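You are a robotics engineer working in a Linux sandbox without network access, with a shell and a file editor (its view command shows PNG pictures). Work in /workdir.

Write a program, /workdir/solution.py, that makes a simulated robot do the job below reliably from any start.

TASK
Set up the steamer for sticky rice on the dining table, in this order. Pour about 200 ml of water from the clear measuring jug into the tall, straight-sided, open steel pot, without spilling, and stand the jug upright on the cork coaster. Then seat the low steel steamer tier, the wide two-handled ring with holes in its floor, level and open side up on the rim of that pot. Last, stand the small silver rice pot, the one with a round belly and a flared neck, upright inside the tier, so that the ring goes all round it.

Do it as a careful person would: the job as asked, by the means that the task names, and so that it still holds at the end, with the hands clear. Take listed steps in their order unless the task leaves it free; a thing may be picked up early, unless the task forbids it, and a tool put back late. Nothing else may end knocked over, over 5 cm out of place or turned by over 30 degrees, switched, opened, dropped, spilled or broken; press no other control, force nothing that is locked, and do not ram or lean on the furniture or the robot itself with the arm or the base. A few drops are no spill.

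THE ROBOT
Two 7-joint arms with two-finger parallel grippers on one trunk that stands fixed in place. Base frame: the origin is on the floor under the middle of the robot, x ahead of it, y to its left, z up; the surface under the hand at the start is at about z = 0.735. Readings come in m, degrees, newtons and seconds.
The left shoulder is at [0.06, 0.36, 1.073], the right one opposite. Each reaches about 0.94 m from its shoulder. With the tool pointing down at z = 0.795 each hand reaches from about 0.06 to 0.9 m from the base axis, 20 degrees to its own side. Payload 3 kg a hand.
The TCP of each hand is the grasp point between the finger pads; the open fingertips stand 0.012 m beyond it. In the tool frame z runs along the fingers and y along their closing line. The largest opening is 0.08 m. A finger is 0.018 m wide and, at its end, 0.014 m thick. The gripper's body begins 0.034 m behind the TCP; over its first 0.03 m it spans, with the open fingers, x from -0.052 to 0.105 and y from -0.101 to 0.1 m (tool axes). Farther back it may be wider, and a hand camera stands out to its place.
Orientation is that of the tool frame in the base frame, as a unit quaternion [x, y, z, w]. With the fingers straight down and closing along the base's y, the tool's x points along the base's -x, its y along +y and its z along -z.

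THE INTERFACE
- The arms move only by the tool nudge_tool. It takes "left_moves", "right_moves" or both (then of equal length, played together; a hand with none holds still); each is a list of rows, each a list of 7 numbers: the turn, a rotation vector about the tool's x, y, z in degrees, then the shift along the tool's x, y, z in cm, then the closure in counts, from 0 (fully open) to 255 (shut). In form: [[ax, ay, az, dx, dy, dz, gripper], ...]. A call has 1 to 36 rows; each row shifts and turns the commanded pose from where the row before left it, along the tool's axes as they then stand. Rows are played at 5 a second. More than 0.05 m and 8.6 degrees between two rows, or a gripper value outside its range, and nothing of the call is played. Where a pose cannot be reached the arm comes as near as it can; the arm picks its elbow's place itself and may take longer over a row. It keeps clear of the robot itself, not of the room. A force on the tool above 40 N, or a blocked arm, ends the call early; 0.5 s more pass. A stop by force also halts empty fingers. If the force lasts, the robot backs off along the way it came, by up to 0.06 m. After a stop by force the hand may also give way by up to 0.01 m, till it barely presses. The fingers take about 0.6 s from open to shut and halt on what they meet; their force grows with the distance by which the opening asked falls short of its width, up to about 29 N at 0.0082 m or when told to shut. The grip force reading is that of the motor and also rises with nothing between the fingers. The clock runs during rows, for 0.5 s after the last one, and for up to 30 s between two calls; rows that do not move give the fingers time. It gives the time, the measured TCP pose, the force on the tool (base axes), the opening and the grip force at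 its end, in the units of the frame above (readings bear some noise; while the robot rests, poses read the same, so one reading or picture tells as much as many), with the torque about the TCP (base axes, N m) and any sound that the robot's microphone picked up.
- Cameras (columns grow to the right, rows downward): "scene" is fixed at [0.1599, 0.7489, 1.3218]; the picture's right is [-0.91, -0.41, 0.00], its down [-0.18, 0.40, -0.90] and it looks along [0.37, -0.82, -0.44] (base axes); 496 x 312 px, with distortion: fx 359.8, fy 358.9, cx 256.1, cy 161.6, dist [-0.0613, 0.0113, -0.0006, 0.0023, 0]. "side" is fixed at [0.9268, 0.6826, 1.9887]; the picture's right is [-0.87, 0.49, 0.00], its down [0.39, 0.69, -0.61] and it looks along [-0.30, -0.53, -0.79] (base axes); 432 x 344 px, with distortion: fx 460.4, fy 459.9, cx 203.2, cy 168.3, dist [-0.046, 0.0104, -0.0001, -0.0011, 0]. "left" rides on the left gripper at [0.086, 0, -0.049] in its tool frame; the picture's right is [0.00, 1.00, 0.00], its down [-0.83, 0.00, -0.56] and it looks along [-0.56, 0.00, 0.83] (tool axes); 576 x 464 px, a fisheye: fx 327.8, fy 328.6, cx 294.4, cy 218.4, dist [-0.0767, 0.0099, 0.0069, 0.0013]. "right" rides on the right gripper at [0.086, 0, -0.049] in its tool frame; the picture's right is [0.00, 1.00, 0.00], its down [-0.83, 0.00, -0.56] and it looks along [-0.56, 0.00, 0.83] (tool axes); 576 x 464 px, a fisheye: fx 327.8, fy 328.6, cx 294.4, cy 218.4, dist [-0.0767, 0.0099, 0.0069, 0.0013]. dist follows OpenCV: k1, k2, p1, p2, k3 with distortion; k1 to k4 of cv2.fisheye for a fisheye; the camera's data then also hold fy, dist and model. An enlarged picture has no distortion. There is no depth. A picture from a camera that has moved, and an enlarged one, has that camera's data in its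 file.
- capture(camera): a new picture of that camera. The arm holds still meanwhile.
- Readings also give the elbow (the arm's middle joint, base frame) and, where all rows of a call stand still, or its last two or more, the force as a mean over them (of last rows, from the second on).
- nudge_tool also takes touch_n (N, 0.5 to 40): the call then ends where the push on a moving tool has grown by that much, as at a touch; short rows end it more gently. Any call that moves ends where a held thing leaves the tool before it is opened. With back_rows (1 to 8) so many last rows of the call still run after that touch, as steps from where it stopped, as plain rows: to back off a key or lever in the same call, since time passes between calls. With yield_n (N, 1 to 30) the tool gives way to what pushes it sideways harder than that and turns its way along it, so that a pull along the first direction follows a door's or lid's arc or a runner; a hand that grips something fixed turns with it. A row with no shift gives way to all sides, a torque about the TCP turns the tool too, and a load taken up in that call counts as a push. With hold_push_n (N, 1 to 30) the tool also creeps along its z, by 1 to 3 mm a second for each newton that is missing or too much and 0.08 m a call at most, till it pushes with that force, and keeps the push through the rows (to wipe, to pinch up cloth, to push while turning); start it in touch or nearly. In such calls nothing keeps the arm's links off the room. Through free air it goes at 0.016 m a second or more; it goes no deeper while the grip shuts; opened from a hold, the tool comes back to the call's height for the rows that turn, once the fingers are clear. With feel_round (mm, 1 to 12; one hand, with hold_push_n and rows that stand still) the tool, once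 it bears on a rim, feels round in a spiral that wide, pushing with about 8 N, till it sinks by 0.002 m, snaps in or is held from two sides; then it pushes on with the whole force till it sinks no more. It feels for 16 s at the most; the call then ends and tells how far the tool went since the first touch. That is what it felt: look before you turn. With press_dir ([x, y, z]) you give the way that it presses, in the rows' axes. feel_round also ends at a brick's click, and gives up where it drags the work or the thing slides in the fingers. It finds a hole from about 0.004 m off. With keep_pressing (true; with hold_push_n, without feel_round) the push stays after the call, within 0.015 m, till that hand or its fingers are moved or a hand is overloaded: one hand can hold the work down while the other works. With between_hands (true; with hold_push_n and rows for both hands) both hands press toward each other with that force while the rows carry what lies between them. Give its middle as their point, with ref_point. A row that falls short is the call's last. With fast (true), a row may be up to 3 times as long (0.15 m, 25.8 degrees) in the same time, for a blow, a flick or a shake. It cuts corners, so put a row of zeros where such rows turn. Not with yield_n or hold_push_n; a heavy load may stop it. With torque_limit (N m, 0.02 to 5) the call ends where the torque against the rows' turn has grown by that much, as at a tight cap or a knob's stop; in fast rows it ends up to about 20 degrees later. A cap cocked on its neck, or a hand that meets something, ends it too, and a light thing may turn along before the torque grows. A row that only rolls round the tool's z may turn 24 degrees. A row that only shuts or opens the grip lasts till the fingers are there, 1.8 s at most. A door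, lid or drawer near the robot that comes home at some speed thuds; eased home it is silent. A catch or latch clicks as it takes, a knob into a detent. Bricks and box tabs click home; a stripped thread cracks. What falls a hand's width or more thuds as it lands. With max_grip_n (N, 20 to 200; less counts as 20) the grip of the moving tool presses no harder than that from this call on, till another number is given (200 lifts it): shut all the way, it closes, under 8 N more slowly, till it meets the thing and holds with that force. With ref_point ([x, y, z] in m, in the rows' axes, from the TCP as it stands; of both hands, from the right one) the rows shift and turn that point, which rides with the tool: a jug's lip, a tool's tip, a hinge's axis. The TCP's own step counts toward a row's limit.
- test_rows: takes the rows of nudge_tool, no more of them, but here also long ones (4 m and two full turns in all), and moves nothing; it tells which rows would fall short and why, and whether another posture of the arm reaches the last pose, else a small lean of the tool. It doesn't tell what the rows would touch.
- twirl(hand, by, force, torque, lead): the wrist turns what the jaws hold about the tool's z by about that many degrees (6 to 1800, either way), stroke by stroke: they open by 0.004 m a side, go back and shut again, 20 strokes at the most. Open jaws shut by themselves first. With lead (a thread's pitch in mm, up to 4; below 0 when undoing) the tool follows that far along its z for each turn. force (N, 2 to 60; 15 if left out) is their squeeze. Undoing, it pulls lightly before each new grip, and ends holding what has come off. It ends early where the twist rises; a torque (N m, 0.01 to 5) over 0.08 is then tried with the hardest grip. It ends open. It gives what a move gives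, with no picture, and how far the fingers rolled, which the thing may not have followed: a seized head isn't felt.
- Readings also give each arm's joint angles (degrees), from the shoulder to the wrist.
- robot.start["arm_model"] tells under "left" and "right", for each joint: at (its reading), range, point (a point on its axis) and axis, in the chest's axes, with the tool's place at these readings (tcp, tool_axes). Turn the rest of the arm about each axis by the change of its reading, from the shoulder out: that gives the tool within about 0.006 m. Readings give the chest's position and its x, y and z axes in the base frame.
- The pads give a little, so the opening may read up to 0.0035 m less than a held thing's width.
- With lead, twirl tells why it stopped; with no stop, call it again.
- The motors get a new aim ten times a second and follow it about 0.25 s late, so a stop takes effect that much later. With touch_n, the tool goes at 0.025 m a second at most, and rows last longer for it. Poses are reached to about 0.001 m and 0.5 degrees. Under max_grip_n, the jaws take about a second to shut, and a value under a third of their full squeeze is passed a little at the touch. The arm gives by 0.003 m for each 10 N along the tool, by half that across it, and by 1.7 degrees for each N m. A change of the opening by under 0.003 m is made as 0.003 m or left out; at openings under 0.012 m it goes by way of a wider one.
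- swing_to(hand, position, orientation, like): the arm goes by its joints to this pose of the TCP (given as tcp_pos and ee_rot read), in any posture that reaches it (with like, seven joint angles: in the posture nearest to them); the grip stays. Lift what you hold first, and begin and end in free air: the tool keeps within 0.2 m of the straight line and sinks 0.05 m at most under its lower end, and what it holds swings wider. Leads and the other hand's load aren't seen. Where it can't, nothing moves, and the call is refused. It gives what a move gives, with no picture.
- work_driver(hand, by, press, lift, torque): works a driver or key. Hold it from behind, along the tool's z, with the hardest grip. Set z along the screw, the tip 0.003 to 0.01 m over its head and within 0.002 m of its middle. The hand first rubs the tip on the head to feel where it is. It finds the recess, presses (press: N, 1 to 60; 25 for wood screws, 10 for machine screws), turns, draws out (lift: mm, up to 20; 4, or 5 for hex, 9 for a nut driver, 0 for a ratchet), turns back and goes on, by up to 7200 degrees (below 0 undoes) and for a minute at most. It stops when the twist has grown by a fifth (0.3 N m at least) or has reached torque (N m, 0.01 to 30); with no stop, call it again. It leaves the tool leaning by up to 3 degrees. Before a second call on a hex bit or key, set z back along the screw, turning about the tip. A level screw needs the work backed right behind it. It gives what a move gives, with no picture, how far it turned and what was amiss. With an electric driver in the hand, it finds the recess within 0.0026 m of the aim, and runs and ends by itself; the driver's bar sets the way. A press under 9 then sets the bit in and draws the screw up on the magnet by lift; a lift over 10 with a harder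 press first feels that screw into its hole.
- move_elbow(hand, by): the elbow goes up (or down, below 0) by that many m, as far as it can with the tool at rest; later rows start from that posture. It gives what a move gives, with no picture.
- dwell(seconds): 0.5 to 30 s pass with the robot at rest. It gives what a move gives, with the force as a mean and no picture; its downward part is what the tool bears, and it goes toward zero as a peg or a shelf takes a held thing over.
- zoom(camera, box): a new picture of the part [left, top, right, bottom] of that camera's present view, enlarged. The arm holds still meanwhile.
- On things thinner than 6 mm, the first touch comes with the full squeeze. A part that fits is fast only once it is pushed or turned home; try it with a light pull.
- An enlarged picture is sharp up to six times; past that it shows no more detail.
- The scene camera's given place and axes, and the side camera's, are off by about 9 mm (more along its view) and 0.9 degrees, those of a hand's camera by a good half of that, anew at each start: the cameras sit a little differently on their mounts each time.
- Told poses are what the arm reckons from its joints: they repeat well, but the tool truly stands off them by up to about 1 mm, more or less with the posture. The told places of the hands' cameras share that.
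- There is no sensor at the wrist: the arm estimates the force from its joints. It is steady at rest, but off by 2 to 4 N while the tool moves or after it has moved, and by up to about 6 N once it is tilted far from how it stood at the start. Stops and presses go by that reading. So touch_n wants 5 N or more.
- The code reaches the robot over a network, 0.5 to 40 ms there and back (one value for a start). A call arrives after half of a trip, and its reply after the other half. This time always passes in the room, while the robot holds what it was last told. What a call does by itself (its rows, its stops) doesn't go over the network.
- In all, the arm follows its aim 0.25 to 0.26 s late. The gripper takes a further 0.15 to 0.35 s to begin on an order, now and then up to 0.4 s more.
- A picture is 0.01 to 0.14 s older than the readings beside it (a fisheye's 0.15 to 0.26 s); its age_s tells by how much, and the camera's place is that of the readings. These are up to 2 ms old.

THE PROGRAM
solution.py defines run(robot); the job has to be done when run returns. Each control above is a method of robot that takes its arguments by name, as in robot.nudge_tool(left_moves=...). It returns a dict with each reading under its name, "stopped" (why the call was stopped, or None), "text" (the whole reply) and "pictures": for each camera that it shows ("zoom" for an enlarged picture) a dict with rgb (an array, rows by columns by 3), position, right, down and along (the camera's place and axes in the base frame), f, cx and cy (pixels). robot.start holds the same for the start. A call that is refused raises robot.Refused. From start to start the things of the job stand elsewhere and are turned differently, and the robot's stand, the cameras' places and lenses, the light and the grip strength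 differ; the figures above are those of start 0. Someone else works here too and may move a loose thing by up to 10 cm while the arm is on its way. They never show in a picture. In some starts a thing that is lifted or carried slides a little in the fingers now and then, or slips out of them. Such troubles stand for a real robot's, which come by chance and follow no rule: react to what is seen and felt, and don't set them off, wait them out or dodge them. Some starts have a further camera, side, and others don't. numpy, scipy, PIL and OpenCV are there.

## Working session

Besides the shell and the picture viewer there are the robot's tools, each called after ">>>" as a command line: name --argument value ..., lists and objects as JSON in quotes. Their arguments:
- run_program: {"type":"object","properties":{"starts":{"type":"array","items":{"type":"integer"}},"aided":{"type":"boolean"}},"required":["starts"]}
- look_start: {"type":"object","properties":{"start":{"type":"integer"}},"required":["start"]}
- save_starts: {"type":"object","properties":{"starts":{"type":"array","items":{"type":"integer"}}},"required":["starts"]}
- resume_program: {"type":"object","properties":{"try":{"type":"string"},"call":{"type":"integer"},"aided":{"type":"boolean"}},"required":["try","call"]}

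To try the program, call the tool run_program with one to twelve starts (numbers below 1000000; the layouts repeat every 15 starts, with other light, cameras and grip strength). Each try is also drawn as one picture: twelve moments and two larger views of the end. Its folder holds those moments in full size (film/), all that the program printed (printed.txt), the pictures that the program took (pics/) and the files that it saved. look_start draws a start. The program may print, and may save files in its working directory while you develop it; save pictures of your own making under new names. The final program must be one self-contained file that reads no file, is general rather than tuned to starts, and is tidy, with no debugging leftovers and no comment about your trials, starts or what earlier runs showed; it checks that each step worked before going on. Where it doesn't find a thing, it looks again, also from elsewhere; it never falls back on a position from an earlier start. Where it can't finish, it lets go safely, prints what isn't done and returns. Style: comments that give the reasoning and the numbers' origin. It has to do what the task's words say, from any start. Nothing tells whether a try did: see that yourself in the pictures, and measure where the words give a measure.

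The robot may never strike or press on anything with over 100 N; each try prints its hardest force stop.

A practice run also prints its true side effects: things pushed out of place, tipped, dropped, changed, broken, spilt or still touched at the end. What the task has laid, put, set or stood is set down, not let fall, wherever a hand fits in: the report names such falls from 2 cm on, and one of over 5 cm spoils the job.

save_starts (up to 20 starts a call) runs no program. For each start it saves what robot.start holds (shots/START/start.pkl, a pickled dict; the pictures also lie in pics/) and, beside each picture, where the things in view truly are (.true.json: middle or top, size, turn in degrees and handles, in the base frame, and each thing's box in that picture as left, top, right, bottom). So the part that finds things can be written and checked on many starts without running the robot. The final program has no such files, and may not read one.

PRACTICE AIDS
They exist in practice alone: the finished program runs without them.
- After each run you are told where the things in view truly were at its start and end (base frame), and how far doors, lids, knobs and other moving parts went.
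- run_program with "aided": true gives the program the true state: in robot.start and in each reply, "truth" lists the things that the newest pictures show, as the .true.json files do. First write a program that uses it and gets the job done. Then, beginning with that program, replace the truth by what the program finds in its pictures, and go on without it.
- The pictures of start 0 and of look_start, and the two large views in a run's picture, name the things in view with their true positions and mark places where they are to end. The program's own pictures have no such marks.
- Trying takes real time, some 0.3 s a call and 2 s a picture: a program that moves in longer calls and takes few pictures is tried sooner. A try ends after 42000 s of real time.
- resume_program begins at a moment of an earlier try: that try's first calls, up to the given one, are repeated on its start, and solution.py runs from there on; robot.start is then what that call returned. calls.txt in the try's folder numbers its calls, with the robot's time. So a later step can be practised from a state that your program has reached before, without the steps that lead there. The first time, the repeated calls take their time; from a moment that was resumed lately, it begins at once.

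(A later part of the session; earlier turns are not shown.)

```bash
cd /workdir && cat src/c_shape.py && cat src/c_see.py
```

```text
# ----------------------------------------------------------------------------------------------
# Finding the things: their known outlines are laid over the pictures' edges
# ----------------------------------------------------------------------------------------------
AROUND = np.arange(0.0, 360.0, 4.0)
FAINT = {JUG: 2.5, POT: 10.0, TIER: 6.0, RICE: 8.0, COASTER: 6.0}    # slope of each one's usual edge


def circle(radius, z=0.0, part=slice(None)):
    """Points and tangents of a level circle, or of a part of it."""
    return radius * heading(AROUND[part]) + z * UP, heading(AROUND[part] + 90.0)


def silhouette(profile, eye):
    """The outline of a stack of cones: the two lines along which each is seen edge on, and the arcs
    of the bends that join them. Returns (points, tangents) for each part."""
    parts, spreads = [], []
    for (r0, d0), (r1, d1) in zip(profile, profile[1:]):
        grazing = (r0 + (r0 - r1) / (d1 - d0) * (eye[2] + d0)) / np.hypot(*eye[:2])
        spreads.append(np.degrees(np.arccos(np.clip(grazing, -1, 1))))
        if abs(grazing) < 1:
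            for out in heading(azimuth(eye) + np.array([-1, 1]) * spreads[-1]):
                line = np.linspace(r0 * out - d0 * UP, r1 * out - d1 * UP, round((d1 - d0) / 0.005))
                parts.append((line, np.gradient(line, axis=0) / 0.005))
    off = np.abs(wrap(AROUND - azimuth(eye)))
    for (radius, depth), above, below in zip(profile[1:], spreads, spreads[1:] + [0.0]):
        parts.append(circle(radius, -depth, (below <= off) & (off < above)))
    return parts


def body_edges(kind, eye):
    """Points and tangents, in the thing's frame, of the edges that a camera at eye sees."""
    def in_line_with_mouth(points):
        crossing = points + (eye - points) * points[:, 2:] / (points[:, 2:] - eye[2])
        return (eye[2] > 0) & (np.hypot(crossing[:, 0], crossing[:, 1]) < kind.rim[0])
    toward_eye = heading(AROUND) @ eye
    parts = [circle(radius) for radius in kind.rim]
    if kind.foot:
        parts.append(circle(kind.foot, -kind.height, toward_eye > kind.foot))
    if kind.neck:                               # seen from outside, or through the mouth
        radius, depth = kind.neck
        shown = (toward_eye > radius) | in_line_with_mouth(circle(radius, -depth)[0])
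        parts.append(circle(radius, -depth, shown))
    for points, tangents in silhouette(kind.profile, eye):
        shown = ~in_line_with_mouth(points) | (kind is JUG)     # glass hides nothing
        parts.append((points[shown], tangents[shown]))
    return np.vstack([p for p, _ in parts]), np.vstack([t for _, t in parts])


def handle_edges(kind, eye):
    """The same for the two sides of each 9 mm bar of its handles."""
    points = np.vstack(kind.bars)
    tangents = np.vstack([np.tile(bar[-1] - bar[0], (len(bar), 1)) for bar in kind.bars])
    across = np.cross(tangents, points - eye)
    across *= 0.0045 / np.linalg.norm(across, axis=1, keepdims=True)
    tangents /= np.linalg.norm(tangents, axis=1, keepdims=True)
    return np.vstack([points + across, points - across]), np.vstack([tangents, tangents])


def agreement(kind, pose, views, edges=body_edges, blur=0.0):
    """How well the pictures bear out the thing at this pose: about 0 by chance, 1 at best."""
    total, count = 0.0, 0.0
    for view in views:
        points, tangents = edges(kind, pose.inverse().apply(view.camera.p))
        match, seen = view.edge_match(pose.apply(points), tangents @ pose.R.T, blur, FAINT[kind])
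        total += match.sum()
        count += max(seen.sum(), 0.4 * len(seen))       # a glimpse of a short arc proves little
    return total / count


def best_fit(score, size, grids):
    """The offsets (mm or degrees) that maximise score(offsets, blur): the best on each grid in turn,
    in blurred pictures, then refined in ever sharper ones. A grid gives values for some offsets."""
    x = np.zeros(size)
    for grid in grids:
        tries = np.tile(x, (np.prod([len(values) for values in grid.values()]), 1))
        tries[:, list(grid)] = list(itertools.product(*grid.values()))
        x = max(tries, key=lambda y: score(y, 3.0))
    for blur, step in ((3.0, 2.0), (1.2, 1.0), (0.0, 0.5)):
        simplex = x + step * np.vstack([np.zeros(size), np.eye(size)])
        x = minimize(lambda y: -score(y, blur), x, method="Nelder-Mead",
                     options={"initial_simplex": simplex, "xatol": 0.1, "fatol": 2e-3}).x
    return x


def fit_standing(kind, pose, views):
    """Slide an upright thing's outline onto the pictures. Returns its pose and the agreement."""
    def place(x):
        return pose.moved([0.001 * x[0], 0.001 * x[1], 0])
    near = range(-6, 7, 3)
    fitted = place(best_fit(lambda x, blur: agreement(kind, place(x), views, blur=blur), 2, [{0: near, 1: near}]))
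    return fitted, agreement(kind, fitted, views)


def fit_held(kind, pose, tool, views):
    """The same for a thing in the fingers. About the tool's x, y and z it may sag, swing and be
    squared by the pads, and it may slide down; sideways and up it has only the play of the cameras' errors."""
    def place(x):
        hinge = turn(tool.R @ x[:3])
        return Pose(tool.p + hinge @ (pose.p - tool.p) + tool.R @ x[3:] / 1000, hinge @ pose.R)

    def score(x, blur):
        thing = place(x)
        risen = max(0.0, 1000 * (-thing.inverse().apply(tool.p)[2] - kind.wall[1]))
        return agreement(kind, thing, views, blur=blur) - 0.003 * (x[3] ** 2 + x[4] ** 2 + risen ** 2)
    angles, slides = range(-12, 13, 2), range(-3, 28, 3)
    grids = [{0: angles[4:-4], 2: angles, 5: slides}, {1: angles, 5: slides}, {0: angles, 2: angles}]
    fitted = place(best_fit(score, 6, grids))
    return fitted, agreement(kind, fitted, views)


def fit_handles(kind, pose, views):
    """The upright pose turned so that its handles lie where the pictures show them."""
    if not kind.handles:
        return pose
    turned = [upright(pose.p, yaw) for yaw in np.arange(0.0, 360.0 / kind.handles, 2.0)]
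    return max(turned, key=lambda candidate: agreement(kind, candidate, views, handle_edges, 0.7))


def ring_map(kind, views, z, radius):
    """For each place on the grid: how well a level ring about it, at height z, follows the
    pictures' edges, times the share of its inside that has the thing's colour."""
    n = int(radius / GRID_STEP) + 3
    u, v = np.meshgrid(np.arange(-n, n + 1), np.arange(-n, n + 1))
    off = np.hypot(u, v) - radius / GRID_STEP
    ring, disc, twice = np.exp(-off ** 2), 1.0 * (off < -2), 2 * np.arctan2(v, u)
    edges = coloured = shown = 0
    for view in views:
        colour, seen = view.plan_view(z)
        red, green, blue = np.moveaxis(colour, 2, 0)
        if kind is COASTER:                     # cork is near (190, 150, 85)
            right = (green > 0.55 * red) & (green - blue > 0.12 * red)
        else:                                   # steel and water are pale; the red checks' share is 0.25
            right = np.minimum(green, blue) > 0.5 * red
        edges = edges + edge_field(colour, 0, FAINT[kind]) * seen[..., None]
        coloured, shown = coloured + (right & seen), shown + seen

    def mean(image, kernel, weight=1.0):
        return cv2.filter2D(image.astype(np.float32), -1, weight * kernel / kernel.sum())
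    follows = mean(edges[..., 0], ring, np.cos(twice)) + mean(edges[..., 1], ring, np.sin(twice))
    share = mean(coloured, disc) / (mean(shown, disc) + 1e-3)
    return follows / (mean(shown, ring) + 0.25 * len(views)) * share ** 2


def search(kind, views, others, near=None, base=TABLE_Z):
    """The best place for a thing that stands at height base: anywhere that the others leave free,
    or within 14 cm of near (things get moved by up to 10). Returns its pose and the agreement."""
    scores = ring_map(kind, views, base + kind.height, kind.rim[0] - 0.001)
    if kind is JUG:                             # the water's edge is plainer than the rim
        levels = np.arange(0.02, 0.09, 0.007)
        scores += np.max([ring_map(kind, views, base + level, 0.0385) for level in levels], 0)
    for other, pose in others.items():
        if base < TABLE_Z + 0.01 and other is not kind and COASTER not in (kind, other):
            scores[np.linalg.norm(GRID[..., :2] - pose.p[:2], axis=2) < 0.9 * (other.radius + kind.radius)] = -1
    if near is not None:
        scores[np.linalg.norm(GRID[..., :2] - near[:2], axis=2) > 0.14] = -1
    place = GRID[np.unravel_index(scores.argmax(), scores.shape)]
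    return fit_standing(kind, standing(kind, place, base=base), views)


# ----------------------------------------------------------------------------------------------
# Pictures from the hands' cameras
# ----------------------------------------------------------------------------------------------
GRID_STEP = 0.002                               # about one pixel from the survey's height
GRID = np.dstack(np.meshgrid(np.arange(0.2, 1.05, GRID_STEP), np.arange(-0.7, 0.7, GRID_STEP), [0.0]))


def edge_field(rgb, blur, faint):
    """Per pixel, the edge's direction as a doubled-angle vector whose length levels off at 1 for
    slopes well over faint (grey levels a pixel): so a glass edge can count like the bold cloth."""
    smooth = cv2.GaussianBlur(rgb, (0, 0), 0.7)
    gx = cv2.Scharr(smooth, -1, 1, 0, scale=1 / 32)
    gy = cv2.Scharr(smooth, -1, 0, 1, scale=1 / 32)
    xx, yy, xy = (gx * gx).mean(2), (gy * gy).mean(2), (gx * gy).mean(2)
    edges = np.dstack([xx - yy, 2 * xy]) / (xx + yy + faint ** 2)[..., None]
    return cv2.GaussianBlur(edges, (0, 0), blur) if blur else edges


class View:
    """A picture with its camera. mount is the camera's true frame within the told one."""

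    def __init__(self, picture, mount=Pose((0, 0, 0))):
        self.rgb = picture["rgb"].astype(np.float32)
        axes = np.stack([picture["right"], picture["down"], picture["along"]], 1)
        self.told = Pose(picture["position"], Rotation.from_matrix(axes).as_matrix())
        self.mount, self.camera = mount, self.told @ mount
        self.focal = np.array([picture["f"], picture.get("fy", picture["f"])])
        self.middle = np.array([picture["cx"], picture["cy"]])
        self.fisheye = picture["dist"] if picture.get("model") == "fisheye" else None
        self.edges = {}
        self.free = np.ones(self.rgb.shape[:2], np.uint8)

    def project(self, points):
        """Pixels of the points, and which of them the picture shows."""
        local = (points - self.camera.p) @ self.camera.R
        flat, depth = local[..., :2], local[..., 2]
        if self.fisheye is None:
            flat = flat / np.maximum(depth, 1e-3)[..., None]
        else:
            off = np.hypot(flat[..., 0], flat[..., 1]) + 1e-9
            angle = np.arctan2(off, depth)
            bent = angle * np.polyval([*self.fisheye[::-1], 1.0], angle ** 2)
            flat = flat * (bent / off)[..., None]
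        pixels = flat * self.focal + self.middle
        rows, columns = self.rgb.shape[:2]
        inside = np.clip(pixels, 2, [columns - 3, rows - 3])
        seen = (inside == pixels).all(-1) & (self.free[inside[..., 1].astype(int), inside[..., 0].astype(int)] > 0)
        # The gripper's body hides all beyond 30 degrees down the picture; the lens ends at 58.
        seen &= (local[..., 1] < 0.58 * depth) & (depth > 0.53 * np.linalg.norm(local, axis=-1))
        return pixels, seen

    def blank_out(self, points):
        """Disregard the part of the picture that a body covers, given as points 1 cm apart."""
        radii = 0.007 * self.focal[0] / np.linalg.norm(points - self.camera.p, axis=1)
        for (u, v), radius in zip(self.project(points)[0].round().astype(int), radii):
            cv2.circle(self.free, (u, v), round(radius), 0, -1)

    def sample(self, image, pixels):
        """Values of an image of this picture's size at these pixels, interpolated."""
        rows, columns = image.shape[:2]
        u = np.clip(pixels[..., 0], 0, columns - 1.001)
        v = np.clip(pixels[..., 1], 0, rows - 1.001)
        i, j = v.astype(int), u.astype(int)
        a, b = (v - i)[..., None], (u - j)[..., None]
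        return ((1 - a) * ((1 - b) * image[i, j] + b * image[i, j + 1])
                + a * ((1 - b) * image[i + 1, j] + b * image[i + 1, j + 1]))

    def edge_map(self, blur, faint):
        if (blur, faint) not in self.edges:     # a fit asks for the same one many times over
            self.edges = {(blur, faint): edge_field(self.rgb, blur, faint)}
        return self.edges[blur, faint]

    def plan_view(self, z):
        """The picture redrawn on the table's grid, as if all it shows lay at height z."""
        pixels, seen = self.project(GRID + z * UP)
        return cv2.remap(self.rgb, pixels.astype(np.float32), None, cv2.INTER_LINEAR), seen

    def edge_match(self, points, tangents, blur, faint):
        """For points of a curve: 1 where an edge runs along it, -1 across it, 0 if none or unseen."""
        pixels, seen = self.project(points)
        way = self.project(points + 1e-3 * tangents)[0] - pixels
        du, dv = way[..., 0], way[..., 1]
        edges = self.sample(self.edge_map(blur, faint), pixels)
        match = (edges[..., 0] * (dv * dv - du * du) - edges[..., 1] * 2 * du * dv) / (du * du + dv * dv + 1e-12)
        return match * seen, seen

    def cloth_corners(self):
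        """Where the cloth's checks meet, on the table as this view puts it."""
        colour, seen = self.plan_view(TABLE_Z)
        seen &= np.linalg.norm(GRID + TABLE_Z * UP - self.camera.p, axis=2) < 0.75   # farther off they smear
        grey = colour[..., 1] / (colour[..., 0] + 10)                    # white 0.95, red 0.2
        smooth = cv2.GaussianBlur(grey, (0, 0), 3)
        saddle = cv2.Sobel(smooth, -1, 1, 1) ** 2 - cv2.Sobel(smooth, -1, 2, 0) * cv2.Sobel(smooth, -1, 0, 2)
        peaks = (saddle == cv2.dilate(saddle, np.ones((15, 15)))) & (saddle > 2e-3)
        peaks &= cv2.erode(seen.astype(np.uint8), np.ones((21, 21)), borderValue=0) > 0
        found = np.argwhere(peaks)[:, None, ::-1].astype(np.float32)
        if not len(found):
            return np.zeros((0, 3))
        found = cv2.cornerSubPix(grey, np.ascontiguousarray(found), (5, 5), (-1, -1),
                                 (cv2.TERM_CRITERIA_COUNT, 10, 0))[:, 0]
        # A true crossing looks the same when turned half round; the edge of a thing doesn't.
        patches = [cv2.getRectSubPix(grey, (15, 15), tuple(map(float, c))) for c in found]
        true = [np.corrcoef(p.ravel(), p[::-1, ::-1].ravel())[0, 1] > 0.95 for p in patches]
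        return GRID[0, 0] + TABLE_Z * UP + GRID_STEP * np.pad(found[true], ((0, 0), (0, 1)))


def meet_table(camera, rays):
    """Where rays, given in the camera's frame, meet the table."""
    way = rays @ camera.R.T
    return camera.p[:2] + way[:, :2] * (TABLE_Z - camera.p[2]) / way[:, 2:]


def calibrate(views):
    """Find how each hand's camera really sits (off by some 5 mm and 0.5 degrees): the mounts
    under which all views agree on where the cloth's corners are. views: (hand, View) pairs."""
    rays = [view.told.inverse().apply(view.cloth_corners()) for _, view in views]
    which = np.concatenate([[k] * len(ray) for k, ray in enumerate(rays)])

    def mounts(x):
        return {hand: Pose(0.005 * m[:3], turn(0.5 * m[3:])) for hand, m in zip(HANDS, x.reshape(2, 6))}

    def on_table(x):
        mount = mounts(x)
        return np.vstack([meet_table(view.told @ mount[hand], ray) for ray, (hand, view) in zip(rays, views)])

    def errors(x, i, j):
        places = on_table(x)
        return np.concatenate([(places[i] - places[j]).ravel() / 0.001, x])

    x = np.zeros(12)
    for gate in (0.025, 0.005):                 # first under half a check, then tight
        places = on_table(x)
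        close = np.linalg.norm(places[:, None] - places, axis=2) < gate
        i, j = np.nonzero(close & (which[:, None] < which))
        x = least_squares(errors, x, args=(i, j), loss="soft_l1").x
    return mounts(x)


def align(view, known):
    """Correct a view so that it puts the cloth's corners where they are known to be. The arm errs by a
    millimetre and a tenth of a degree or two with its posture, and a far, slanting view enlarges that."""
    corners = view.cloth_corners()
    i, j = np.nonzero(np.linalg.norm(corners[:, None] - known, axis=2) < 0.02)
    rays = view.camera.inverse().apply(corners[i])

    def mount(x):
        return view.mount @ Pose(0.001 * x[:3], turn(0.1 * x[3:]))

    def errors(x):
        return np.concatenate([(meet_table(view.told @ mount(x), rays) - known[j, :2]).ravel() / 0.002, x])
    view.mount = mount(least_squares(errors, np.zeros(6), loss="soft_l1").x)
    view.camera = view.told @ view.mount
```

```bash
cd /workdir && tail -40 runs/030_start86/printed.txt; echo ------; tail -30 runs/030_start88/printed.txt; cat hook.py; cat hook2.py; nproc
```

```text
Starting the step anew: the left arm did not get there (stopped in row 10 (left hand): the held thing left the tool; the commanded pose is now the measured one).
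Starting the step anew: the rice pot is not where it was.
Starting the step anew: the rice pot is not to be seen standing upright.
Starting the step anew: the rice pot is not to be seen standing upright.
Starting the step anew: the rice pot is not to be seen standing upright.
Starting the step anew: the rice pot is not to be seen standing upright.
Starting the step anew: the rice pot is not to be seen standing upright.
Starting the step anew: the rice pot is not to be seen standing upright.
Stopped: the rice pot is not to be seen standing upright. Not done: stand the rice pot in the tier.
------
Starting the step anew: the left arm did not get there (stopped in row 5 (left hand): the held thing left the tool; the commanded pose is now the measured one).
Starting the step anew: the rice pot is not to be seen standing upright.
Starting the step anew: the rice pot is not to be seen standing upright.
Starting the step anew: the rice pot is not to be seen standing upright.
Starting the step anew: the rice pot is not to be seen standing upright.
Starting the step anew: the rice pot is not to be seen standing upright.
Starting the step anew: the rice pot is not to be seen standing upright.
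Starting the step anew: the rice pot is not to be seen standing upright.
Stopped: the rice pot is not to be seen standing upright. Not done: stand the rice pot in the tier.


# ===== development hooks =====
import pickle,time as _time
LOG=[]; NAMES={JUG:'measuring jug',POT:'steamer pot',TIER:'steamer tier',RICE:'sticky rice pot',COASTER:'cork coaster'}
STATE={'t':0,'truth':{},'n':0}
np.set_printoptions(precision=1,suppress=True,linewidth=200)
T0=_time.time()
class Abort(Exception): pass
def say(*a): STATE['log'].write('[%.0f #%d r%.0f] '%(STATE['t'],STATE['n'],_time.time()-T0)+' '.join(map(str,a))+'\n'); STATE['log'].flush()
class Spy:
    def __init__(s,r): s.r=r; s.start=r.start; s.Refused=r.Refused
    def __getattr__(s,name):
        f=getattr(s.r,name)
        def g(**k):
            if _time.time()-T0>GUARD: raise Abort('real time guard')
            r0=_time.time(); t0=STATE['t']; out=f(**k); STATE['n']+=1; STATE['t']=out.get('t',STATE['t'])
            STATE['calls'].write('%d %s %s t=%.1f dt=%.1f real=%.1f\n'%(STATE['n'],name,list(k)[0],STATE['t'],STATE['t']-t0,_time.time()-r0)); STATE['calls'].flush()
            for t in out.get('truth') or []: STATE['truth'][t['name']]=t
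            if out.get('stopped'): say('STOP',out['stopped'][:200], {q:out[q] for q in out if q.endswith(('opening','wrist_force'))})
            if name=='test_rows' and 'would fall short' in out['text']: say('TEST',out['text'][:300])
            for key in out:
                if 'sound' in key and out[key]: say('SOUND',out[key])
            return out
        return g
_vi=View.__init__
def _v(s,picture,mount=Pose((0,0,0))):
    _vi(s,picture,mount); s.src=({k:v for k,v in picture.items()},(mount.p,mount.R))
View.__init__=_v
def err(kind,pose):
    t=STATE['truth'].get(NAMES[kind])
    if not t: return ''
    c=pose.apply(np.array([0.022 if kind is JUG else 0,0,-kind.height/2]))
    return 'err %s yaw %+.0f tilt %s/%.1f'%(1000*(c-np.array(t['centre'])),wrap((pose.yaw()-t['yaw'])*kind.handles)/max(kind.handles,1),t.get('tilt'),pose.tilt())
def rec(tag,kind,views,**k):
    LOG.append(dict(tag=tag,kind=kind.name,views=[v.src for v in views] if len(views)<3 else None,truth=dict(STATE['truth']),t=STATE['t'],things={q.name:(p.p,p.R) for q,p in STATE['job'].things.items()},**{a:((b.p,b.R) if isinstance(b,Pose) else b) for a,b in k.items()}))
_fs=fit_standing
def fit_standing(kind,pose,views):
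    p,a=_fs(kind,pose,views); say('  stand',kind.name,'L%d'%len(LOG),'%.4f %.4f %.3f'%tuple(p.p),'d%.1f'%(1000*apart(p,pose)),'a%.2f'%a,[round(float(agreement(kind,p,[v])),2) for v in views] if len(views)<3 else '',err(kind,p)); rec('stand',kind,views,start=pose,pose=p,a=a); return p,a
_fh=fit_held
def fit_held(kind,pose,tool,views):
    p,a=_fh(kind,pose,tool,views); ih=tool.inverse()@p; ax=-ih.R[:,2]
    wall=ih.inverse().p
    say('  held',kind.name,'L%d'%len(LOG),'a%.2f'%a,[round(float(agreement(kind,p,[v])),2) for v in views],'axis',np.degrees(np.arcsin(ax[:2])),'r %.1f depth %.1f x %.1f'%(1000*np.hypot(*wall[:2]),-1000*wall[2],1000*ih.p[0]),'open',STATE['job'].arm.read('opening'),err(kind,p)); rec('held',kind,views,start=pose,pose=p,tool=tool,a=a); return p,a
_wi=water_in
def water_in(jug,views):
    r=_wi(jug,views); say('  water','L%d'%len(LOG),'%.0f ml a%.2f'%r,['%.0f %.2f'%_wi(jug,[v]) for v in views]); rec('water',JUG,views,pose=jug,ml=r[0]); return r
_fha=fit_handles
def fit_handles(kind,pose,views):
    p=_fha(kind,pose,views)
    if kind.handles: say('  handles',kind.name,'%.0f'%p.yaw(),err(kind,p)); rec('handles',kind,views,pose=p)
    return p
def _trace(name):
    f=getattr(Job,name)
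    def g(s,*a,**k):
        say(name,*[x.name if isinstance(x,Kind) else round(x) if isinstance(x,float) else '' for x in a],s.arm.hand if s.arm else '', 'z %.4f'%s.load().p[2] if name=='release' and s.held else '')
        try: return f(s,*a,**k)
        except Failure as e: say('FAIL in',name,e); raise
    setattr(Job,name,g)
for _n in ('take','put','tip','recover','is_seated','release','set_down'): _trace(_n)
_ji=Job.__init__
def _j(s,r): _ji(s,r); STATE['job']=s
Job.__init__=_j
_run=run
def run(robot):
    STATE['log']=open('log.txt','w'); STATE['calls']=open('timing.txt','w'); say('begin',_time.strftime('%H:%M:%S'))
    for t in robot.start.get('truth') or []: STATE['truth'][t['name']]=t
    try: _run(Spy(robot))
    except Abort as e: print('dev abort:',e)
    finally:
        import resource; say('end',resource.getrusage(0).ru_maxrss//1024,'MB'); pickle.dump(LOG,open('log.pkl','wb'))
if MODE=='dry':
    def _pour(s): s.first_ml=s.measure()
    Job.pour=_pour
if MODE=='pouronly':
    _p=Job.pour
    def _pour(s):
        _p(s); raise Abort('poured %.0f of %.0f'%(s.poured_ml,s.first_ml))
    Job.pour=_pour

_ss=sidestep
def sidestep(kind,pose,tool,things):
    r=_ss(kind,pose,tool,things); say('  sidestep',kind.name,None if r is None else 1000*r); return r
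_bring=Job.bring; DONE=set()
def scenario():
    c=STATE['job'].robot.start['truth']; c=[t for t in c if t['name']==NAMES[RICE]][0]['centre']
    for xy,s in (((0.684,0.385),'pot'),((0.521,0.311),'tier'),((0.481,0.33),'tier'),((0.541,0.228),'tier'),((0.489,0.333),'tier'),((0.599,0.339),'pot')):
        if np.hypot(c[0]-xy[0],c[1]-xy[1])<0.003: return s
def _b(s,kind):
    sc=scenario(); first=kind not in DONE; DONE.add(kind)
    if first and kind is RICE and sc in ('pot','tier'):
        over=s.things[POT if sc=='pot' else TIER]
        xy=min((over.p+0.21*heading(over.yaw()+k) for k in (0,180)),key=lambda p:np.linalg.norm((p-s.things[RICE].p)[:2]))
        try:
            s.choose_hands(kind); s.watch(kind,TIER,POT); s.take(kind)
            s.things[RICE]=max((standing(RICE,xy,y) for y in range(0,360,10)),key=lambda p:ease(s.arm,RICE,p,p@s.in_hand.inverse(),s.things))
            say('PLANT at',s.things[RICE].p*1000,ease(s.arm,RICE,s.things[RICE],s.things[RICE]@s.in_hand.inverse(),s.things))
        except Failure as e: say('plant failed',e)
        s.recover()
    if first and kind is TIER and sc=='shift':
        sd=s.set_down; s.set_down=lambda p:(s.hold_at(p.moved([0,0.017,0.01])),sd(p.moved([0,0.017,0])))
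        iss=s.is_seated; s.is_seated=lambda k:(iss(k),True)[1]
        _bring(s,kind); del s.set_down,s.is_seated
        s.things[TIER]=s.things[TIER].moved([0,-0.017,0]); return
    _bring(s,kind)
Job.bring=_b
2
```

```bash
cd /workdir && grep -n "PLANT" runs/030_start86/log.txt; awk '/PLANT/{f=1} f' runs/030_start86/log.txt | head -50 | cut -c1-220; echo -----; awk '/PLANT/{f=1} f' runs/030_start88/log.txt | head -40 | cut -c1-220; tail -50 runs/030_start88/log.txt | head -12 | cut -c1-220
```

```text
68:[260 #163 r866] PLANT at [780.9 341.4 878. ] 0.17504878663361897
[260 #163 r866] PLANT at [780.9 341.4 878. ] 0.17504878663361897
[260 #163 r866] recover left 
[260 #163 r866]   sidestep rice pot [ 0. 40.  0.]
[271 #165 r899] set_down  left 
[273 #166 r904] STOP stopped in row 8 (left hand): the force on the tool changed by as much as was asked; the commanded pose now lies on the row's line, as far along as the tool got {'left_wrist_force': [-1.4, -1.2, -2.3
[273 #166 r904] release left z 0.8802
[285 #172 r951] take rice pot left 
[289 #176 r969]   stand rice pot L43 0.7805 0.3435 0.878 d1.3 a0.35 [0.47, 0.23] err [-0.5  2.5  0.5] yaw +0 tilt 0/0.0
[289 #176 r969]   sidestep rice pot [ 0. 40.  0.]
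[296 #181 r1000]   stand rice pot L44 0.7886 0.3503 0.878 d10.5 a0.01 [-0.0, 0.02] err [-78.4  -4.7   0.5] yaw +0 tilt 0/0.0
[296 #181 r1001]   stand rice pot L45 0.8687 0.3556 0.878 d1.7 a0.26 [0.43, 0.09] err [1.7 0.6 0.5] yaw +0 tilt 0/0.0
[296 #181 r1001] FAIL in take the rice pot is not where it was
[296 #181 r1001] recover left 
[296 #181 r1001] release left 
[312 #191 r1067]   stand rice pot L46 0.8021 0.3473 0.878 d21.9 a0.05 [0.09, 0.01] err [-64.9  -7.7   0.5] yaw +0 tilt 0/0.0
[312 #191 r1067]   stand rice pot L47 0.8676 0.3568 0.878 d0.9 a0.28 [0.49, 0.07] err [0.6 1.8 0.5] yaw +0 tilt 0/0.0
[312 #191 r1068]   stand rice pot L48 0.8676 0.3568 0.878 d0.9 a0.28 [0.49, 0.07] err [0.6 1.8 0.5] yaw +0 tilt 0/0.0
[312 #191 r1068]   stand rice pot L49 0.7000 0.0490 1.072 d2.2 a0.13 [-0.01, 0.2] err [-167.  -306.   194.5] yaw +0 tilt 0/0.0
[317 #195 r1091]   stand rice pot L50 0.7722 0.3343 0.878 d12.4 a0.01 [0.03, -0.01] err [-94.8 -20.7   0.5] yaw +0 tilt 0/0.0
[317 #195 r1092]   stand rice pot L51 0.8684 0.3564 0.878 d2.5 a0.26 [0.45, 0.07] err [1.4 1.4 0.5] yaw +0 tilt 0/0.0
[317 #195 r1093]   stand rice pot L52 0.8684 0.3564 0.878 d2.5 a0.26 [0.45, 0.07] err [1.4 1.4 0.5] yaw +0 tilt 0/0.0
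[317 #195 r1093]   stand rice pot L53 0.7287 0.1786 1.072 d4.2 a0.09 [0.1, 0.08] err [-138.3 -176.4  194.5] yaw +0 tilt 0/0.0
[324 #199 r1122]   stand rice pot L54 0.7900 0.3495 0.878 d11.3 a0.01 [-0.0, 0.01] err [-77.   -5.5   0.5] yaw +0 tilt 0/0.0
[324 #199 r1123]   stand rice pot L55 0.8682 0.3549 0.878 d0.9 a0.29 [0.5, 0.08] err [ 1.2 -0.1  0.5] yaw +0 tilt 0/0.0
[324 #199 r1123]   stand rice pot L56 0.8682 0.3549 0.878 d0.9 a0.29 [0.5, 0.08] err [ 1.2 -0.1  0.5] yaw +0 tilt 0/0.0
[324 #199 r1124]   stand rice pot L57 0.6967 0.0515 1.072 d2.0 a0.12 [-0.01, 0.2] err [-170.3 -303.5  194.5] yaw +0 tilt 0/0.0
[324 #199 r1124] take rice pot left 
[330 #203 r1149]   stand rice pot L58 0.8670 0.3572 0.878 d2.6 a0.27 [0.47, 0.07] err [-0.   2.2  0.5] yaw +0 tilt 0/0.0
[330 #203 r1149]   stand rice pot L59 0.8670 0.3572 0.878 d1.5 a0.27 [0.47, 0.07] err [-0.   2.2  0.5] yaw +0 tilt 0/0.0
[330 #203 r1150]   stand rice pot L60 0.8670 0.3572 0.878 d1.5 a0.27 [0.47, 0.07] err [-0.   2.2  0.5] yaw +0 tilt 0/0.0
[330 #203 r1150]   stand rice pot L61 0.7087 0.0403 1.072 d6.3 a0.14 [-0.01, 0.21] err [-158.3 -314.7  194.5] yaw +0 tilt 0/0.0
[336 #207 r1173]   stand rice pot L62 0.8672 0.3576 0.878 d2.9 a0.17 [0.28, 0.07] err [0.2 2.6 0.5] yaw +0 tilt 0/0.0
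[336 #207 r1174]   stand rice pot L63 0.8672 0.3576 0.878 d1.8 a0.17 [0.28, 0.07] err [0.2 2.6 0.5] yaw +0 tilt 0/0.0
[336 #207 r1174]   stand rice pot L64 0.8672 0.3576 0.878 d1.8 a0.17 [0.28, 0.07] err [0.2 2.6 0.5] yaw +0 tilt 0/0.0
[336 #207 r1175]   stand rice pot L65 0.7579 0.1533 1.072 d1.3 a0.12 [0.23, 0.06] err [-109.1 -201.7  194.5] yaw +0 tilt 0/0.0
[343 #211 r1203]   stand rice pot L66 0.8681 0.3543 0.878 d0.6 a0.27 [0.45, 0.08] err [ 1.1 -0.7  0.5] yaw +0 tilt 0/0.0
[343 #211 r1204]   stand rice pot L67 0.8681 0.3543 0.878 d0.3 a0.27 [0.45, 0.08] err [ 1.1 -0.7  0.5] yaw +0 tilt 0/0.0
[343 #211 r1204]   stand rice pot L68 0.8681 0.3543 0.878 d0.3 a0.27 [0.45, 0.08] err [ 1.1 -0.7  0.5] yaw +0 tilt 0/0.0
[343 #211 r1205]   stand rice pot L69 0.9218 0.1716 1.072 d5.2 a0.06 [-0.07, 0.16] err [  54.8 -183.4  194.5] yaw +0 tilt 0/0.0
[343 #211 r1205] FAIL in take the rice pot is not to be seen standing upright
[343 #211 r1205] recover left 
[343 #211 r1205] release left 
[354 #217 r1248] take rice pot left 
[358 #221 r1267]   stand rice pot L70 0.8689 0.3559 0.878 d1.2 a0.26 [0.43, 0.08] err [1.9 0.9 0.5] yaw +0 tilt 0/0.0
[358 #221 r1268]   stand rice pot L71 0.8689 0.3559 0.878 d0.9 a0.26 [0.43, 0.08] err [1.9 0.9 0.5] yaw +0 tilt 0/0.0
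[358 #221 r1268]   stand rice pot L72 0.8689 0.3559 0.878 d0.9 a0.26 [0.43, 0.08] err [1.9 0.9 0.5] yaw +0 tilt 0/0.0
[358 #221 r1269]   stand rice pot L73 0.7069 0.0426 1.072 d3.5 a0.14 [-0.01, 0.22] err [-160.1 -312.4  194.5] yaw +0 tilt 0/0.0
[363 #225 r1293]   stand rice pot L74 0.8667 0.3578 0.878 d3.3 a0.17 [0.27, 0.07] err [-0.3  2.8  0.5] yaw +0 tilt 0/0.0
[363 #225 r1293]   stand rice pot L75 0.8667 0.3579 0.878 d2.3 a0.17 [0.27, 0.07] err [-0.3  2.9  0.5] yaw +0 tilt 0/0.0
[363 #225 r1294]   stand rice pot L76 0.8667 0.3579 0.878 d2.3 a0.17 [0.27, 0.07] err [-0.3  2.9  0.5] yaw +0 tilt 0/0.0
-----
[252 #160 r996] PLANT at [732.9 336.9 878. ] 0.16043543936108637
[252 #160 r996] recover left 
[252 #160 r996]   sidestep rice pot [10.4 38.6  0. ]
[265 #162 r1035] set_down  left 
[268 #163 r1042] STOP stopped in row 8 (left hand): the force on the tool changed by as much as was asked; the commanded pose now lies on the row's line, as far along as the tool got {'left_wrist_force': [2.1, -0.3, 0.1]
[268 #163 r1042] release left z 0.8801
[280 #169 r1098] take rice pot left 
[284 #173 r1117]   stand rice pot L43 0.7327 0.3366 0.878 d0.7 a0.25 [0.5, 0.0] err [-0.3  0.6  0.5] yaw +0 tilt 0/0.0
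[284 #173 r1117]   stand rice pot L44 0.7321 0.3369 0.878 d0.9 a0.24 [0.49, 0.01] err [-0.9  0.9  0.5] yaw +0 tilt 0/0.0
[284 #173 r1118]   stand rice pot L45 0.7321 0.3369 0.878 d0.9 a0.24 [0.49, 0.01] err [-0.9  0.9  0.5] yaw +0 tilt 0/0.0
[284 #173 r1118]   stand rice pot L46 0.5526 0.1492 1.072 d12.8 a0.07 [-0.02, 0.12] err [-180.4 -186.8  194.5] yaw +0 tilt 0/0.0
[290 #177 r1145]   stand rice pot L47 0.7324 0.3366 0.878 d1.0 a0.25 [0.54, 0.0] err [-0.6  0.6  0.5] yaw +0 tilt 0/0.0
[290 #177 r1145]   stand rice pot L48 0.7324 0.3365 0.878 d0.6 a0.26 [0.55, 0.0] err [-0.6  0.5  0.5] yaw +0 tilt 0/0.0
[290 #177 r1146]   stand rice pot L49 0.7324 0.3365 0.878 d0.6 a0.26 [0.55, 0.0] err [-0.6  0.5  0.5] yaw +0 tilt 0/0.0
[290 #177 r1146]   stand rice pot L50 0.5500 0.1524 1.072 d13.2 a0.09 [0.0, 0.13] err [-183.  -183.6  194.5] yaw +0 tilt 0/0.0
[298 #181 r1181]   stand rice pot L51 0.7325 0.3362 0.878 d0.9 a0.25 [0.53, 0.01] err [-0.5  0.2  0.5] yaw +0 tilt 0/0.0
[298 #181 r1182]   stand rice pot L52 0.7328 0.3363 0.878 d3.2 a0.24 [0.52, 0.0] err [-0.2  0.3  0.5] yaw +0 tilt 0/0.0
[298 #181 r1182]   stand rice pot L53 0.7328 0.3363 0.878 d3.2 a0.24 [0.52, 0.0] err [-0.2  0.3  0.5] yaw +0 tilt 0/0.0
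[298 #181 r1183]   stand rice pot L54 0.5559 0.1576 1.072 d6.1 a0.09 [0.06, 0.1] err [-177.1 -178.4  194.5] yaw +0 tilt 0/0.0
[298 #181 r1183] FAIL in take the rice pot is not to be seen standing upright
[298 #181 r1183] recover left 
[298 #181 r1183] release left 
[309 #187 r1230] take rice pot left 
[313 #191 r1248]   stand rice pot L55 0.7331 0.3363 0.878 d0.3 a0.23 [0.48, 0.0] err [0.1 0.3 0.5] yaw +0 tilt 0/0.0
[313 #191 r1249]   stand rice pot L56 0.7322 0.3367 0.878 d0.7 a0.24 [0.49, 0.01] err [-0.8  0.7  0.5] yaw +0 tilt 0/0.0
[313 #191 r1249]   stand rice pot L57 0.7322 0.3367 0.878 d0.7 a0.24 [0.49, 0.01] err [-0.8  0.7  0.5] yaw +0 tilt 0/0.0
[313 #191 r1250]   stand rice pot L58 0.5510 0.1532 1.072 d12.0 a0.07 [-0.04, 0.12] err [-182.  -182.8  194.5] yaw +0 tilt 0/0.0
[319 #195 r1276]   stand rice pot L59 0.7319 0.3364 0.878 d1.4 a0.24 [0.5, 0.0] err [-1.1  0.4  0.5] yaw +0 tilt 0/0.0
[319 #195 r1277]   stand rice pot L60 0.7321 0.3365 0.878 d2.1 a0.24 [0.52, 0.01] err [-0.9  0.5  0.5] yaw +0 tilt 0/0.0
[319 #195 r1278]   stand rice pot L61 0.7321 0.3365 0.878 d2.1 a0.24 [0.52, 0.01] err [-0.9  0.5  0.5] yaw +0 tilt 0/0.0
[319 #195 r1278]   stand rice pot L62 0.5492 0.1533 1.072 d13.7 a0.08 [0.0, 0.12] err [-183.8 -182.7  194.5] yaw +0 tilt 0/0.0
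[327 #199 r1312]   stand rice pot L63 0.7324 0.3364 0.878 d1.0 a0.24 [0.52, 0.01] err [-0.6  0.4  0.5] yaw +0 tilt 0/0.0
[327 #199 r1313]   stand rice pot L64 0.7324 0.3364 0.878 d2.9 a0.25 [0.53, 0.01] err [-0.6  0.4  0.5] yaw +0 tilt 0/0.0
[327 #199 r1314]   stand rice pot L65 0.7324 0.3364 0.878 d2.9 a0.25 [0.53, 0.01] err [-0.6  0.4  0.5] yaw +0 tilt 0/0.0
[327 #199 r1315]   stand rice pot L66 0.5564 0.1568 1.072 d5.8 a0.09 [0.05, 0.11] err [-176.6 -179.2  194.5] yaw +0 tilt 0/0.0
[327 #199 r1315] FAIL in take the rice pot is not to be seen standing upright
[327 #199 r1315] recover left 
[327 #199 r1315] release left 
[338 #205 r1362] take rice pot left 
[342 #209 r1384]   stand rice pot L67 0.7322 0.3365 0.878 d1.2 a0.26 [0.52, 0.01] err [-0.8  0.5  0.5] yaw +0 tilt 0/0.0
[414 #253 r1725] release left 
[426 #259 r1776] take rice pot left 
[430 #263 r1795]   stand rice pot L103 0.7320 0.3364 0.878 d1.3 a0.25 [0.51, 0.01] err [-1.   0.4  0.5] yaw +0 tilt 0/0.0
[430 #263 r1796]   stand rice pot L104 0.7326 0.3364 0.878 d0.7 a0.25 [0.51, 0.01] err [-0.4  0.4  0.5] yaw +0 tilt 0/0.0
[430 #263 r1796]   stand rice pot L105 0.7326 0.3364 0.878 d0.7 a0.25 [0.51, 0.01] err [-0.4  0.4  0.5] yaw +0 tilt 0/0.0
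[430 #263 r1797]   stand rice pot L106 0.5508 0.1523 1.072 d12.6 a0.06 [-0.04, 0.11] err [-182.2 -183.7  194.5] yaw +0 tilt 0/0.0
[436 #267 r1827]   stand rice pot L107 0.7319 0.3365 0.878 d1.5 a0.24 [0.51, 0.01] err [-1.1  0.5  0.5] yaw +0 tilt 0/0.0
[436 #267 r1827]   stand rice pot L108 0.7320 0.3364 0.878 d0.4 a0.24 [0.51, 0.01] err [-1.   0.4  0.5] yaw +0 tilt 0/0.0
[436 #267 r1828]   stand rice pot L109 0.7320 0.3364 0.878 d0.4 a0.24 [0.51, 0.01] err [-1.   0.4  0.5] yaw +0 tilt 0/0.0
[436 #267 r1828]   stand rice pot L110 0.5507 0.1522 1.072 d12.7 a0.09 [0.0, 0.13] err [-182.3 -183.8  194.5] yaw +0 tilt 0/0.0
[443 #271 r1863]   stand rice pot L111 0.7325 0.3364 0.878 d0.9 a0.24 [0.52, 0.01] err [-0.5  0.4  0.5] yaw +0 tilt 0/0.0
[443 #271 r1864]   stand rice pot L112 0.7324 0.3364 0.878 d2.9 a0.24 [0.51, 0.01] err [-0.6  0.4  0.5] yaw +0 tilt 0/0.0
```

```bash
cd /workdir && cat src/0_head.py src/a_base.py src/d_plan.py
```

```text
"""Set up the steamer for sticky rice: pour 200 ml of water from the jug into the pot, stand the jug
on the coaster, seat the tier on the pot and stand the rice pot in the tier.

The hands' cameras are first calibrated on the checked tablecloth. The things are then found by laying
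their known outlines over the edges in the pictures. Each is pinched by its wall, looked at again just
before the fingers shut and just before it is set down, and seen on its seat before the next step
begins; after a mishap the step starts anew. The water is dosed by the jug's tilt, which follows from
the level seen in it, and the level is read again afterwards.
"""
import contextlib
import itertools

import cv2
import numpy as np
from scipy.optimize import brentq, least_squares, minimize
from scipy.spatial.transform import Rotation

# ----------------------------------------------------------------------------------------------
# The robot (figures from its data sheet) and the things (measured in rectified close pictures)
# ----------------------------------------------------------------------------------------------
UP = np.array([0.0, 0.0, 1.0])
TABLE_Z = 0.735
HANDS = ("left", "right")
SIDE = {"left": 1, "right": -1}
SHOULDER = {hand: np.array([0.06, 0.36 * SIDE[hand], 1.073]) for hand in HANDS}
TOOL_DOWN = np.diag([-1.0, 1.0, -1.0])          # fingers down, camera toward the robot
CAMERA_ON_TOOL = np.array([0.086, 0.0, -0.049])
CAMERA_PITCH = 34.2                             # degrees between the tool's z and the camera's view
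ROW_S, MAX_ROWS = 0.2, 36
OPEN, SHUT = 0, 255
AJAR = 120                                      # 42 mm: 19 mm of play on each side of a thin wall


class Failure(Exception):
    """A step could not be done; the text says why."""


def turn(vector):
    """Rotation matrix of a rotation vector in degrees."""
    return Rotation.from_rotvec(vector, degrees=True).as_matrix()


def heading(degrees):
    """Level unit vector(s) at this azimuth."""
    a = np.radians(degrees)
    return np.stack([np.cos(a), np.sin(a), np.zeros_like(a)], -1)


def azimuth(vector):
    return np.degrees(np.arctan2(vector[1], vector[0]))


def wrap(degrees):
    return (degrees + 180.0) % 360.0 - 180.0


class Pose:
    """A frame: its origin p and its axes R (columns) in the parent frame."""

    def __init__(self, p, R=np.eye(3)):
        self.p, self.R = np.array(p, float), R

    def __matmul__(self, other):
        return Pose(self.p + self.R @ other.p, self.R @ other.R)

    def inverse(self):
        return Pose(-self.R.T @ self.p, self.R.T)

    def apply(self, points):
        return points @ self.R.T + self.p

    def moved(self, shift):
        return Pose(self.p + shift, self.R)

    def at_height(self, z):
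        return Pose([self.p[0], self.p[1], z], self.R)

    def tilt(self):
        """Degrees between the frame's z and the vertical."""
        return np.degrees(np.arccos(np.clip(abs(self.R[2, 2]), 0, 1)))

    def yaw(self):
        return azimuth(self.R[:, 0])


def upright(p, yaw=0.0):
    return Pose(p, turn(yaw * UP))


def box_points(x0, x1, y0, y1, z0, z1):
    """Points about 1 cm apart on the faces of a box."""
    axes = [np.linspace(a, b, int((b - a) / 0.011) + 2) for a, b in ((x0, x1), (y0, y1), (z0, z1))]
    grid = np.stack(np.meshgrid(*axes, indexing="ij"), -1)
    face = np.ones(grid.shape[:3], bool)
    face[1:-1, 1:-1, 1:-1] = False
    return grid[face]


def tube_points(radius, z0, z1):
    """Points about 1 cm apart on the side of a cylinder about z."""
    ring = radius * heading(np.linspace(0, 360, int(2 * np.pi * radius / 0.011), endpoint=False))
    return np.vstack([ring + z * UP for z in np.linspace(z0, z1, int((z1 - z0) / 0.011) + 2)])


# The hand in the tool frame: body, camera with its stalk, the block opposite it, and the wrist.
HAND_POINTS = np.vstack([box_points(-0.032, 0.032, -0.101, 0.101, -0.11, -0.034),
                         box_points(0.03, 0.105, -0.02, 0.02, -0.11, -0.03),
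                         box_points(-0.055, -0.03, -0.02, 0.02, -0.075, -0.034),
                         tube_points(0.06, -0.26, -0.11)])
FINGER_POINTS = box_points(-0.009, 0.009, -0.036, 0.036, -0.034, 0.012)


class Kind:
    """The shape of a round thing. Its frame lies in the middle of its top, x toward a handle."""

    def __init__(self, name, height, radius, rim, foot=None, neck=None, profile=(), wall=None,
                 handle=(), handles=0):
        self.name, self.height = name, height
        self.radius = radius                    # of the widest part of the body
        self.rim = rim                          # radii of the edges seen on its top
        self.foot = foot                        # radius of its lowest edge, if that shows
        self.neck = neck                        # radius and depth of its narrowest part
        self.profile = profile                  # the same for each bend of its side, if that shows
        self.wall = wall                        # pinch: radius, depth under the rim, flare in degrees
        corners = np.reshape(handle, (-1, 3))   # along the middle of the handle's bar
        bar = [np.linspace(a, b, 6) for a, b in zip(corners, corners[1:])]
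        self.bars = [b @ turn(180 * k * UP).T for k in range(handles) for b in bar]
        self.handles = handles
        self.points = np.vstack([tube_points(radius, -height, 0), *self.bars])


# The steel things are pinched as deep as the fingers go, so that one that slides is still held.
# The jug is pinched only as deep as the pads, or the hand's body would stand in the stream.
JUG = Kind("jug", 0.110, 0.043, (0.0433, 0.0405), profile=[(0.043, 0.0), (0.0395, 0.110)],
           wall=(0.0413, 0.012, 1.8), handles=1,
           handle=[(0.043, 0, -0.013), (0.078, 0, -0.019), (0.077, 0, -0.076), (0.041, 0, -0.083)])
POT = Kind("pot", 0.190, 0.116, (0.116, 0.112), foot=0.1135, handles=2,
           handle=[(0.110, -0.030, -0.022), (0.157, -0.028, -0.014),
                   (0.157, 0.028, -0.014), (0.110, 0.030, -0.022)])
TIER = Kind("tier", 0.078, 0.1165, (0.1167, 0.1125), foot=0.114, wall=(0.113, 0.027, 0.0), handles=2,
            handle=[(0.110, -0.030, -0.018), (0.157, -0.028, -0.010),
                    (0.157, 0.028, -0.010), (0.110, 0.030, -0.018)])
RICE = Kind("rice pot", 0.143, 0.066, (0.057, 0.055), neck=(0.0445, 0.042), wall=(0.047, 0.027, 14.0),
            profile=[(0.0445, 0.042), (0.0662, 0.068), (0.066, 0.113), (0.046, 0.141)])
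COASTER = Kind("coaster", 0.006, 0.047, (0.0467, 0.040))


def standing(kind, xy, yaw=0.0, base=TABLE_Z):
    return upright([xy[0], xy[1], base + kind.height], yaw)


def apart(a, b):
    return np.linalg.norm((a.p - b.p)[:2])


def clearance(points, things, rising=True):
    """Least distance of the points from the things: all the way up from there, or just where they are."""
    least = 0.1
    for kind, pose in things.items():
        local = pose.inverse().apply(points)
        gap = np.hypot(local[:, 0], local[:, 1]) - kind.radius
        distance = np.hypot(np.maximum(gap, 0), np.maximum(local[:, 2], 0))
        least = min(least, distance.min())
        near = local[distance < 0.08]
        if kind.bars and len(near):
            offset = near[:, None] - np.vstack(kind.bars)
            if rising:
                offset[..., 2] = np.maximum(offset[..., 2], 0)
            least = min(least, np.linalg.norm(offset, axis=2).min() - 0.005)    # bars are 1 cm thick
    return least


# ----------------------------------------------------------------------------------------------
# Planning. All three things are taken by a pinch of the wall just under the rim: they are too wide
# for the jaws, and the jug's thin handle would let it swing.
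# ----------------------------------------------------------------------------------------------
GOES_ON = {JUG: COASTER, TIER: POT, RICE: TIER}
TIER_FLOOR = 0.004                              # thickness
CARRY_GAP = 0.03                                # between a carried thing's foot and the highest rim
HOVER = 0.01 * UP                               # off the table, and still under the pot's handles
LIP_AHEAD = 0.03                                # of the pot's middle: the stream runs back under the jug


def seat(kind, things, yaw=0.0):
    """The pose in which the thing is to end."""
    under = things[GOES_ON[kind]]
    base = under.p[2] - (TIER.height - TIER_FLOOR if kind is RICE else 0.0)
    return standing(kind, under.p, yaw, base)


def carry_height(kind, things):
    """Height of the thing's top at which it passes over all the others."""
    return max(pose.p[2] for other, pose in things.items() if other is not kind) + CARRY_GAP + kind.height


def beside(kind, pose, things):
    """Those of the things that stand beside this one at this pose, and not under it."""
    return {other: place for other, place in things.items()
            if other is not kind and apart(place, pose) > 0.06 and place.p[2] > pose.p[2] - kind.height + 0.02}


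def sidestep(kind, pose, tool, things):
    """A thing may stand under another's handle. This is the shortest level shift after which it can
    rise with 15 mm to spare, or else the roomiest one; None if it is hemmed in."""
    others = beside(kind, pose, things)
    points = np.vstack([pose.apply(kind.points), tool.apply(HAND_POINTS)]) + HOVER
    on_the_way = min(0.012, clearance(points, others, rising=False)) - 0.002    # no closer than it stands
    best, most = None, 0.003
    for length in np.arange(0.0, 0.125, 0.01):
        for shift in length * heading(np.arange(0.0, 360.0 if length else 1.0, 15.0)):
            room = clearance(points + shift, others)
            if room > most and all(clearance(points + share * shift, others, rising=False) > on_the_way
                                   for share in (0.2, 0.4, 0.6, 0.8)):
                best, most = shift, room
        if most > 0.015:
            break
    return best


def ease(arm, kind, pose, tool, things):
    """How comfortably the hand holds the thing at this pose and can lift it to the carrying height:
    1 with 3 cm of room, 4 cm of reach and 50 degrees of wrist to spare, under 0 if it can't."""
    room = clearance(tool.apply(np.vstack([HAND_POINTS, FINGER_POINTS])), beside(kind, pose, things))
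    lifts = np.linspace(0, carry_height(kind, things) - pose.p[2], 4)
    reach = min(arm.spare_reach(tool.moved(lift * UP)) for lift in lifts)
    return min(1.0, (room - 0.003) / 0.03, reach / 0.04, (155.0 - arm.twist(tool)) / 50.0)


def plan_pinches(arm, kind, things):
    """The pinches of the thing where it stands, the best first: (ease, tool pose) each."""
    pose, options = things[kind], []
    # With its middle on this side of the hand, the jug pours away from the arm and the others
    # reach the pot with the pinch toward the shoulder, both with the wrist near mid range.
    side = -SIDE[arm.hand] if kind is JUG else SIDE[arm.hand]
    toward_shoulder = azimuth(SHOULDER[arm.hand] - pose.p)
    for where in np.arange(0.0, 360.0, 5.0):
        from_handle = wrap(where - pose.yaw())
        if kind is JUG:     # the lip lies opposite the pinch, and the handle must stay out of the stream
            allowed, liked = 40 <= abs(from_handle) <= 115, from_handle * side < 0      # and out of the view
        else:               # the near side saves reach and lies away from the table's clutter
            allowed = not kind.handles or 35 <= abs(from_handle) <= 145
            liked = np.cos(np.radians(where - toward_shoulder))
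        if not allowed:
            continue
        deep = pinch(kind, pose, where, side)
        for less in {0.0, kind.wall[1] - JUG.wall[1]}:          # where room is short, the jug's depth will do
            tool = deep.moved(-less * deep.R[:, 2])
            value = ease(arm, kind, pose, tool, things)
            merit = (min(value, 0.4) if less else value) + 0.2 * liked - 0.0005 * arm.twist(tool)
            options.append((merit - less, value, tool))
    return [option[1:] for option in sorted(options, key=lambda option: -option[0])]


def plan_seat(arm, kind, in_hand, things, yaw_now):
    """The best turn of the held thing on its seat: (ease, the thing's pose)."""
    options = []
    for change in np.arange(-180.0, 180.0, 10.0):
        pose = seat(kind, things, yaw_now + change)
        value = ease(arm, kind, pose, pose @ in_hand.inverse(), things)
        if kind is JUG:     # its handle needs room too
            value = min(value, clearance(pose.apply(np.vstack(JUG.bars)), beside(kind, pose, things)) / 0.05)
        options.append((value - 0.001 * abs(change), value, pose))
    return max(options, key=lambda option: option[0])[1:]


def pouring_pose(in_hand, pot, yaw, tilt):
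    """The tool pose that tips the held jug straight away from the pinch, its lip over the pot and as
    low as it can be with 12 mm between the pot's rim and the jug or the hand: a short fall stays
    together. yaw is the tool's before it tips."""
    away = np.array([0.0, np.sign(in_hand.p[1]), 0.0])
    way = tool_pose(pot.p, yaw).R @ away
    tool = tool_pose(pot.p + LIP_AHEAD * way, yaw, tilt * np.cross(UP, way))
    tool = tool.moved(-tool.R @ (in_hand.p + JUG.radius * away))
    points = tool.apply(np.vstack([HAND_POINTS, in_hand.apply(JUG.points)])) - pot.p
    # Within 12 mm of the rim's circle a point needs the full gap, and ever less farther off.
    off = np.abs(np.hypot(points[:, 0], points[:, 1]) - np.mean(POT.rim))
    lift = np.max(0.012 - points[:, 2] - 2.0 * np.maximum(off - 0.012, 0))
    return tool.moved(max(lift, 0.0) * UP)
```

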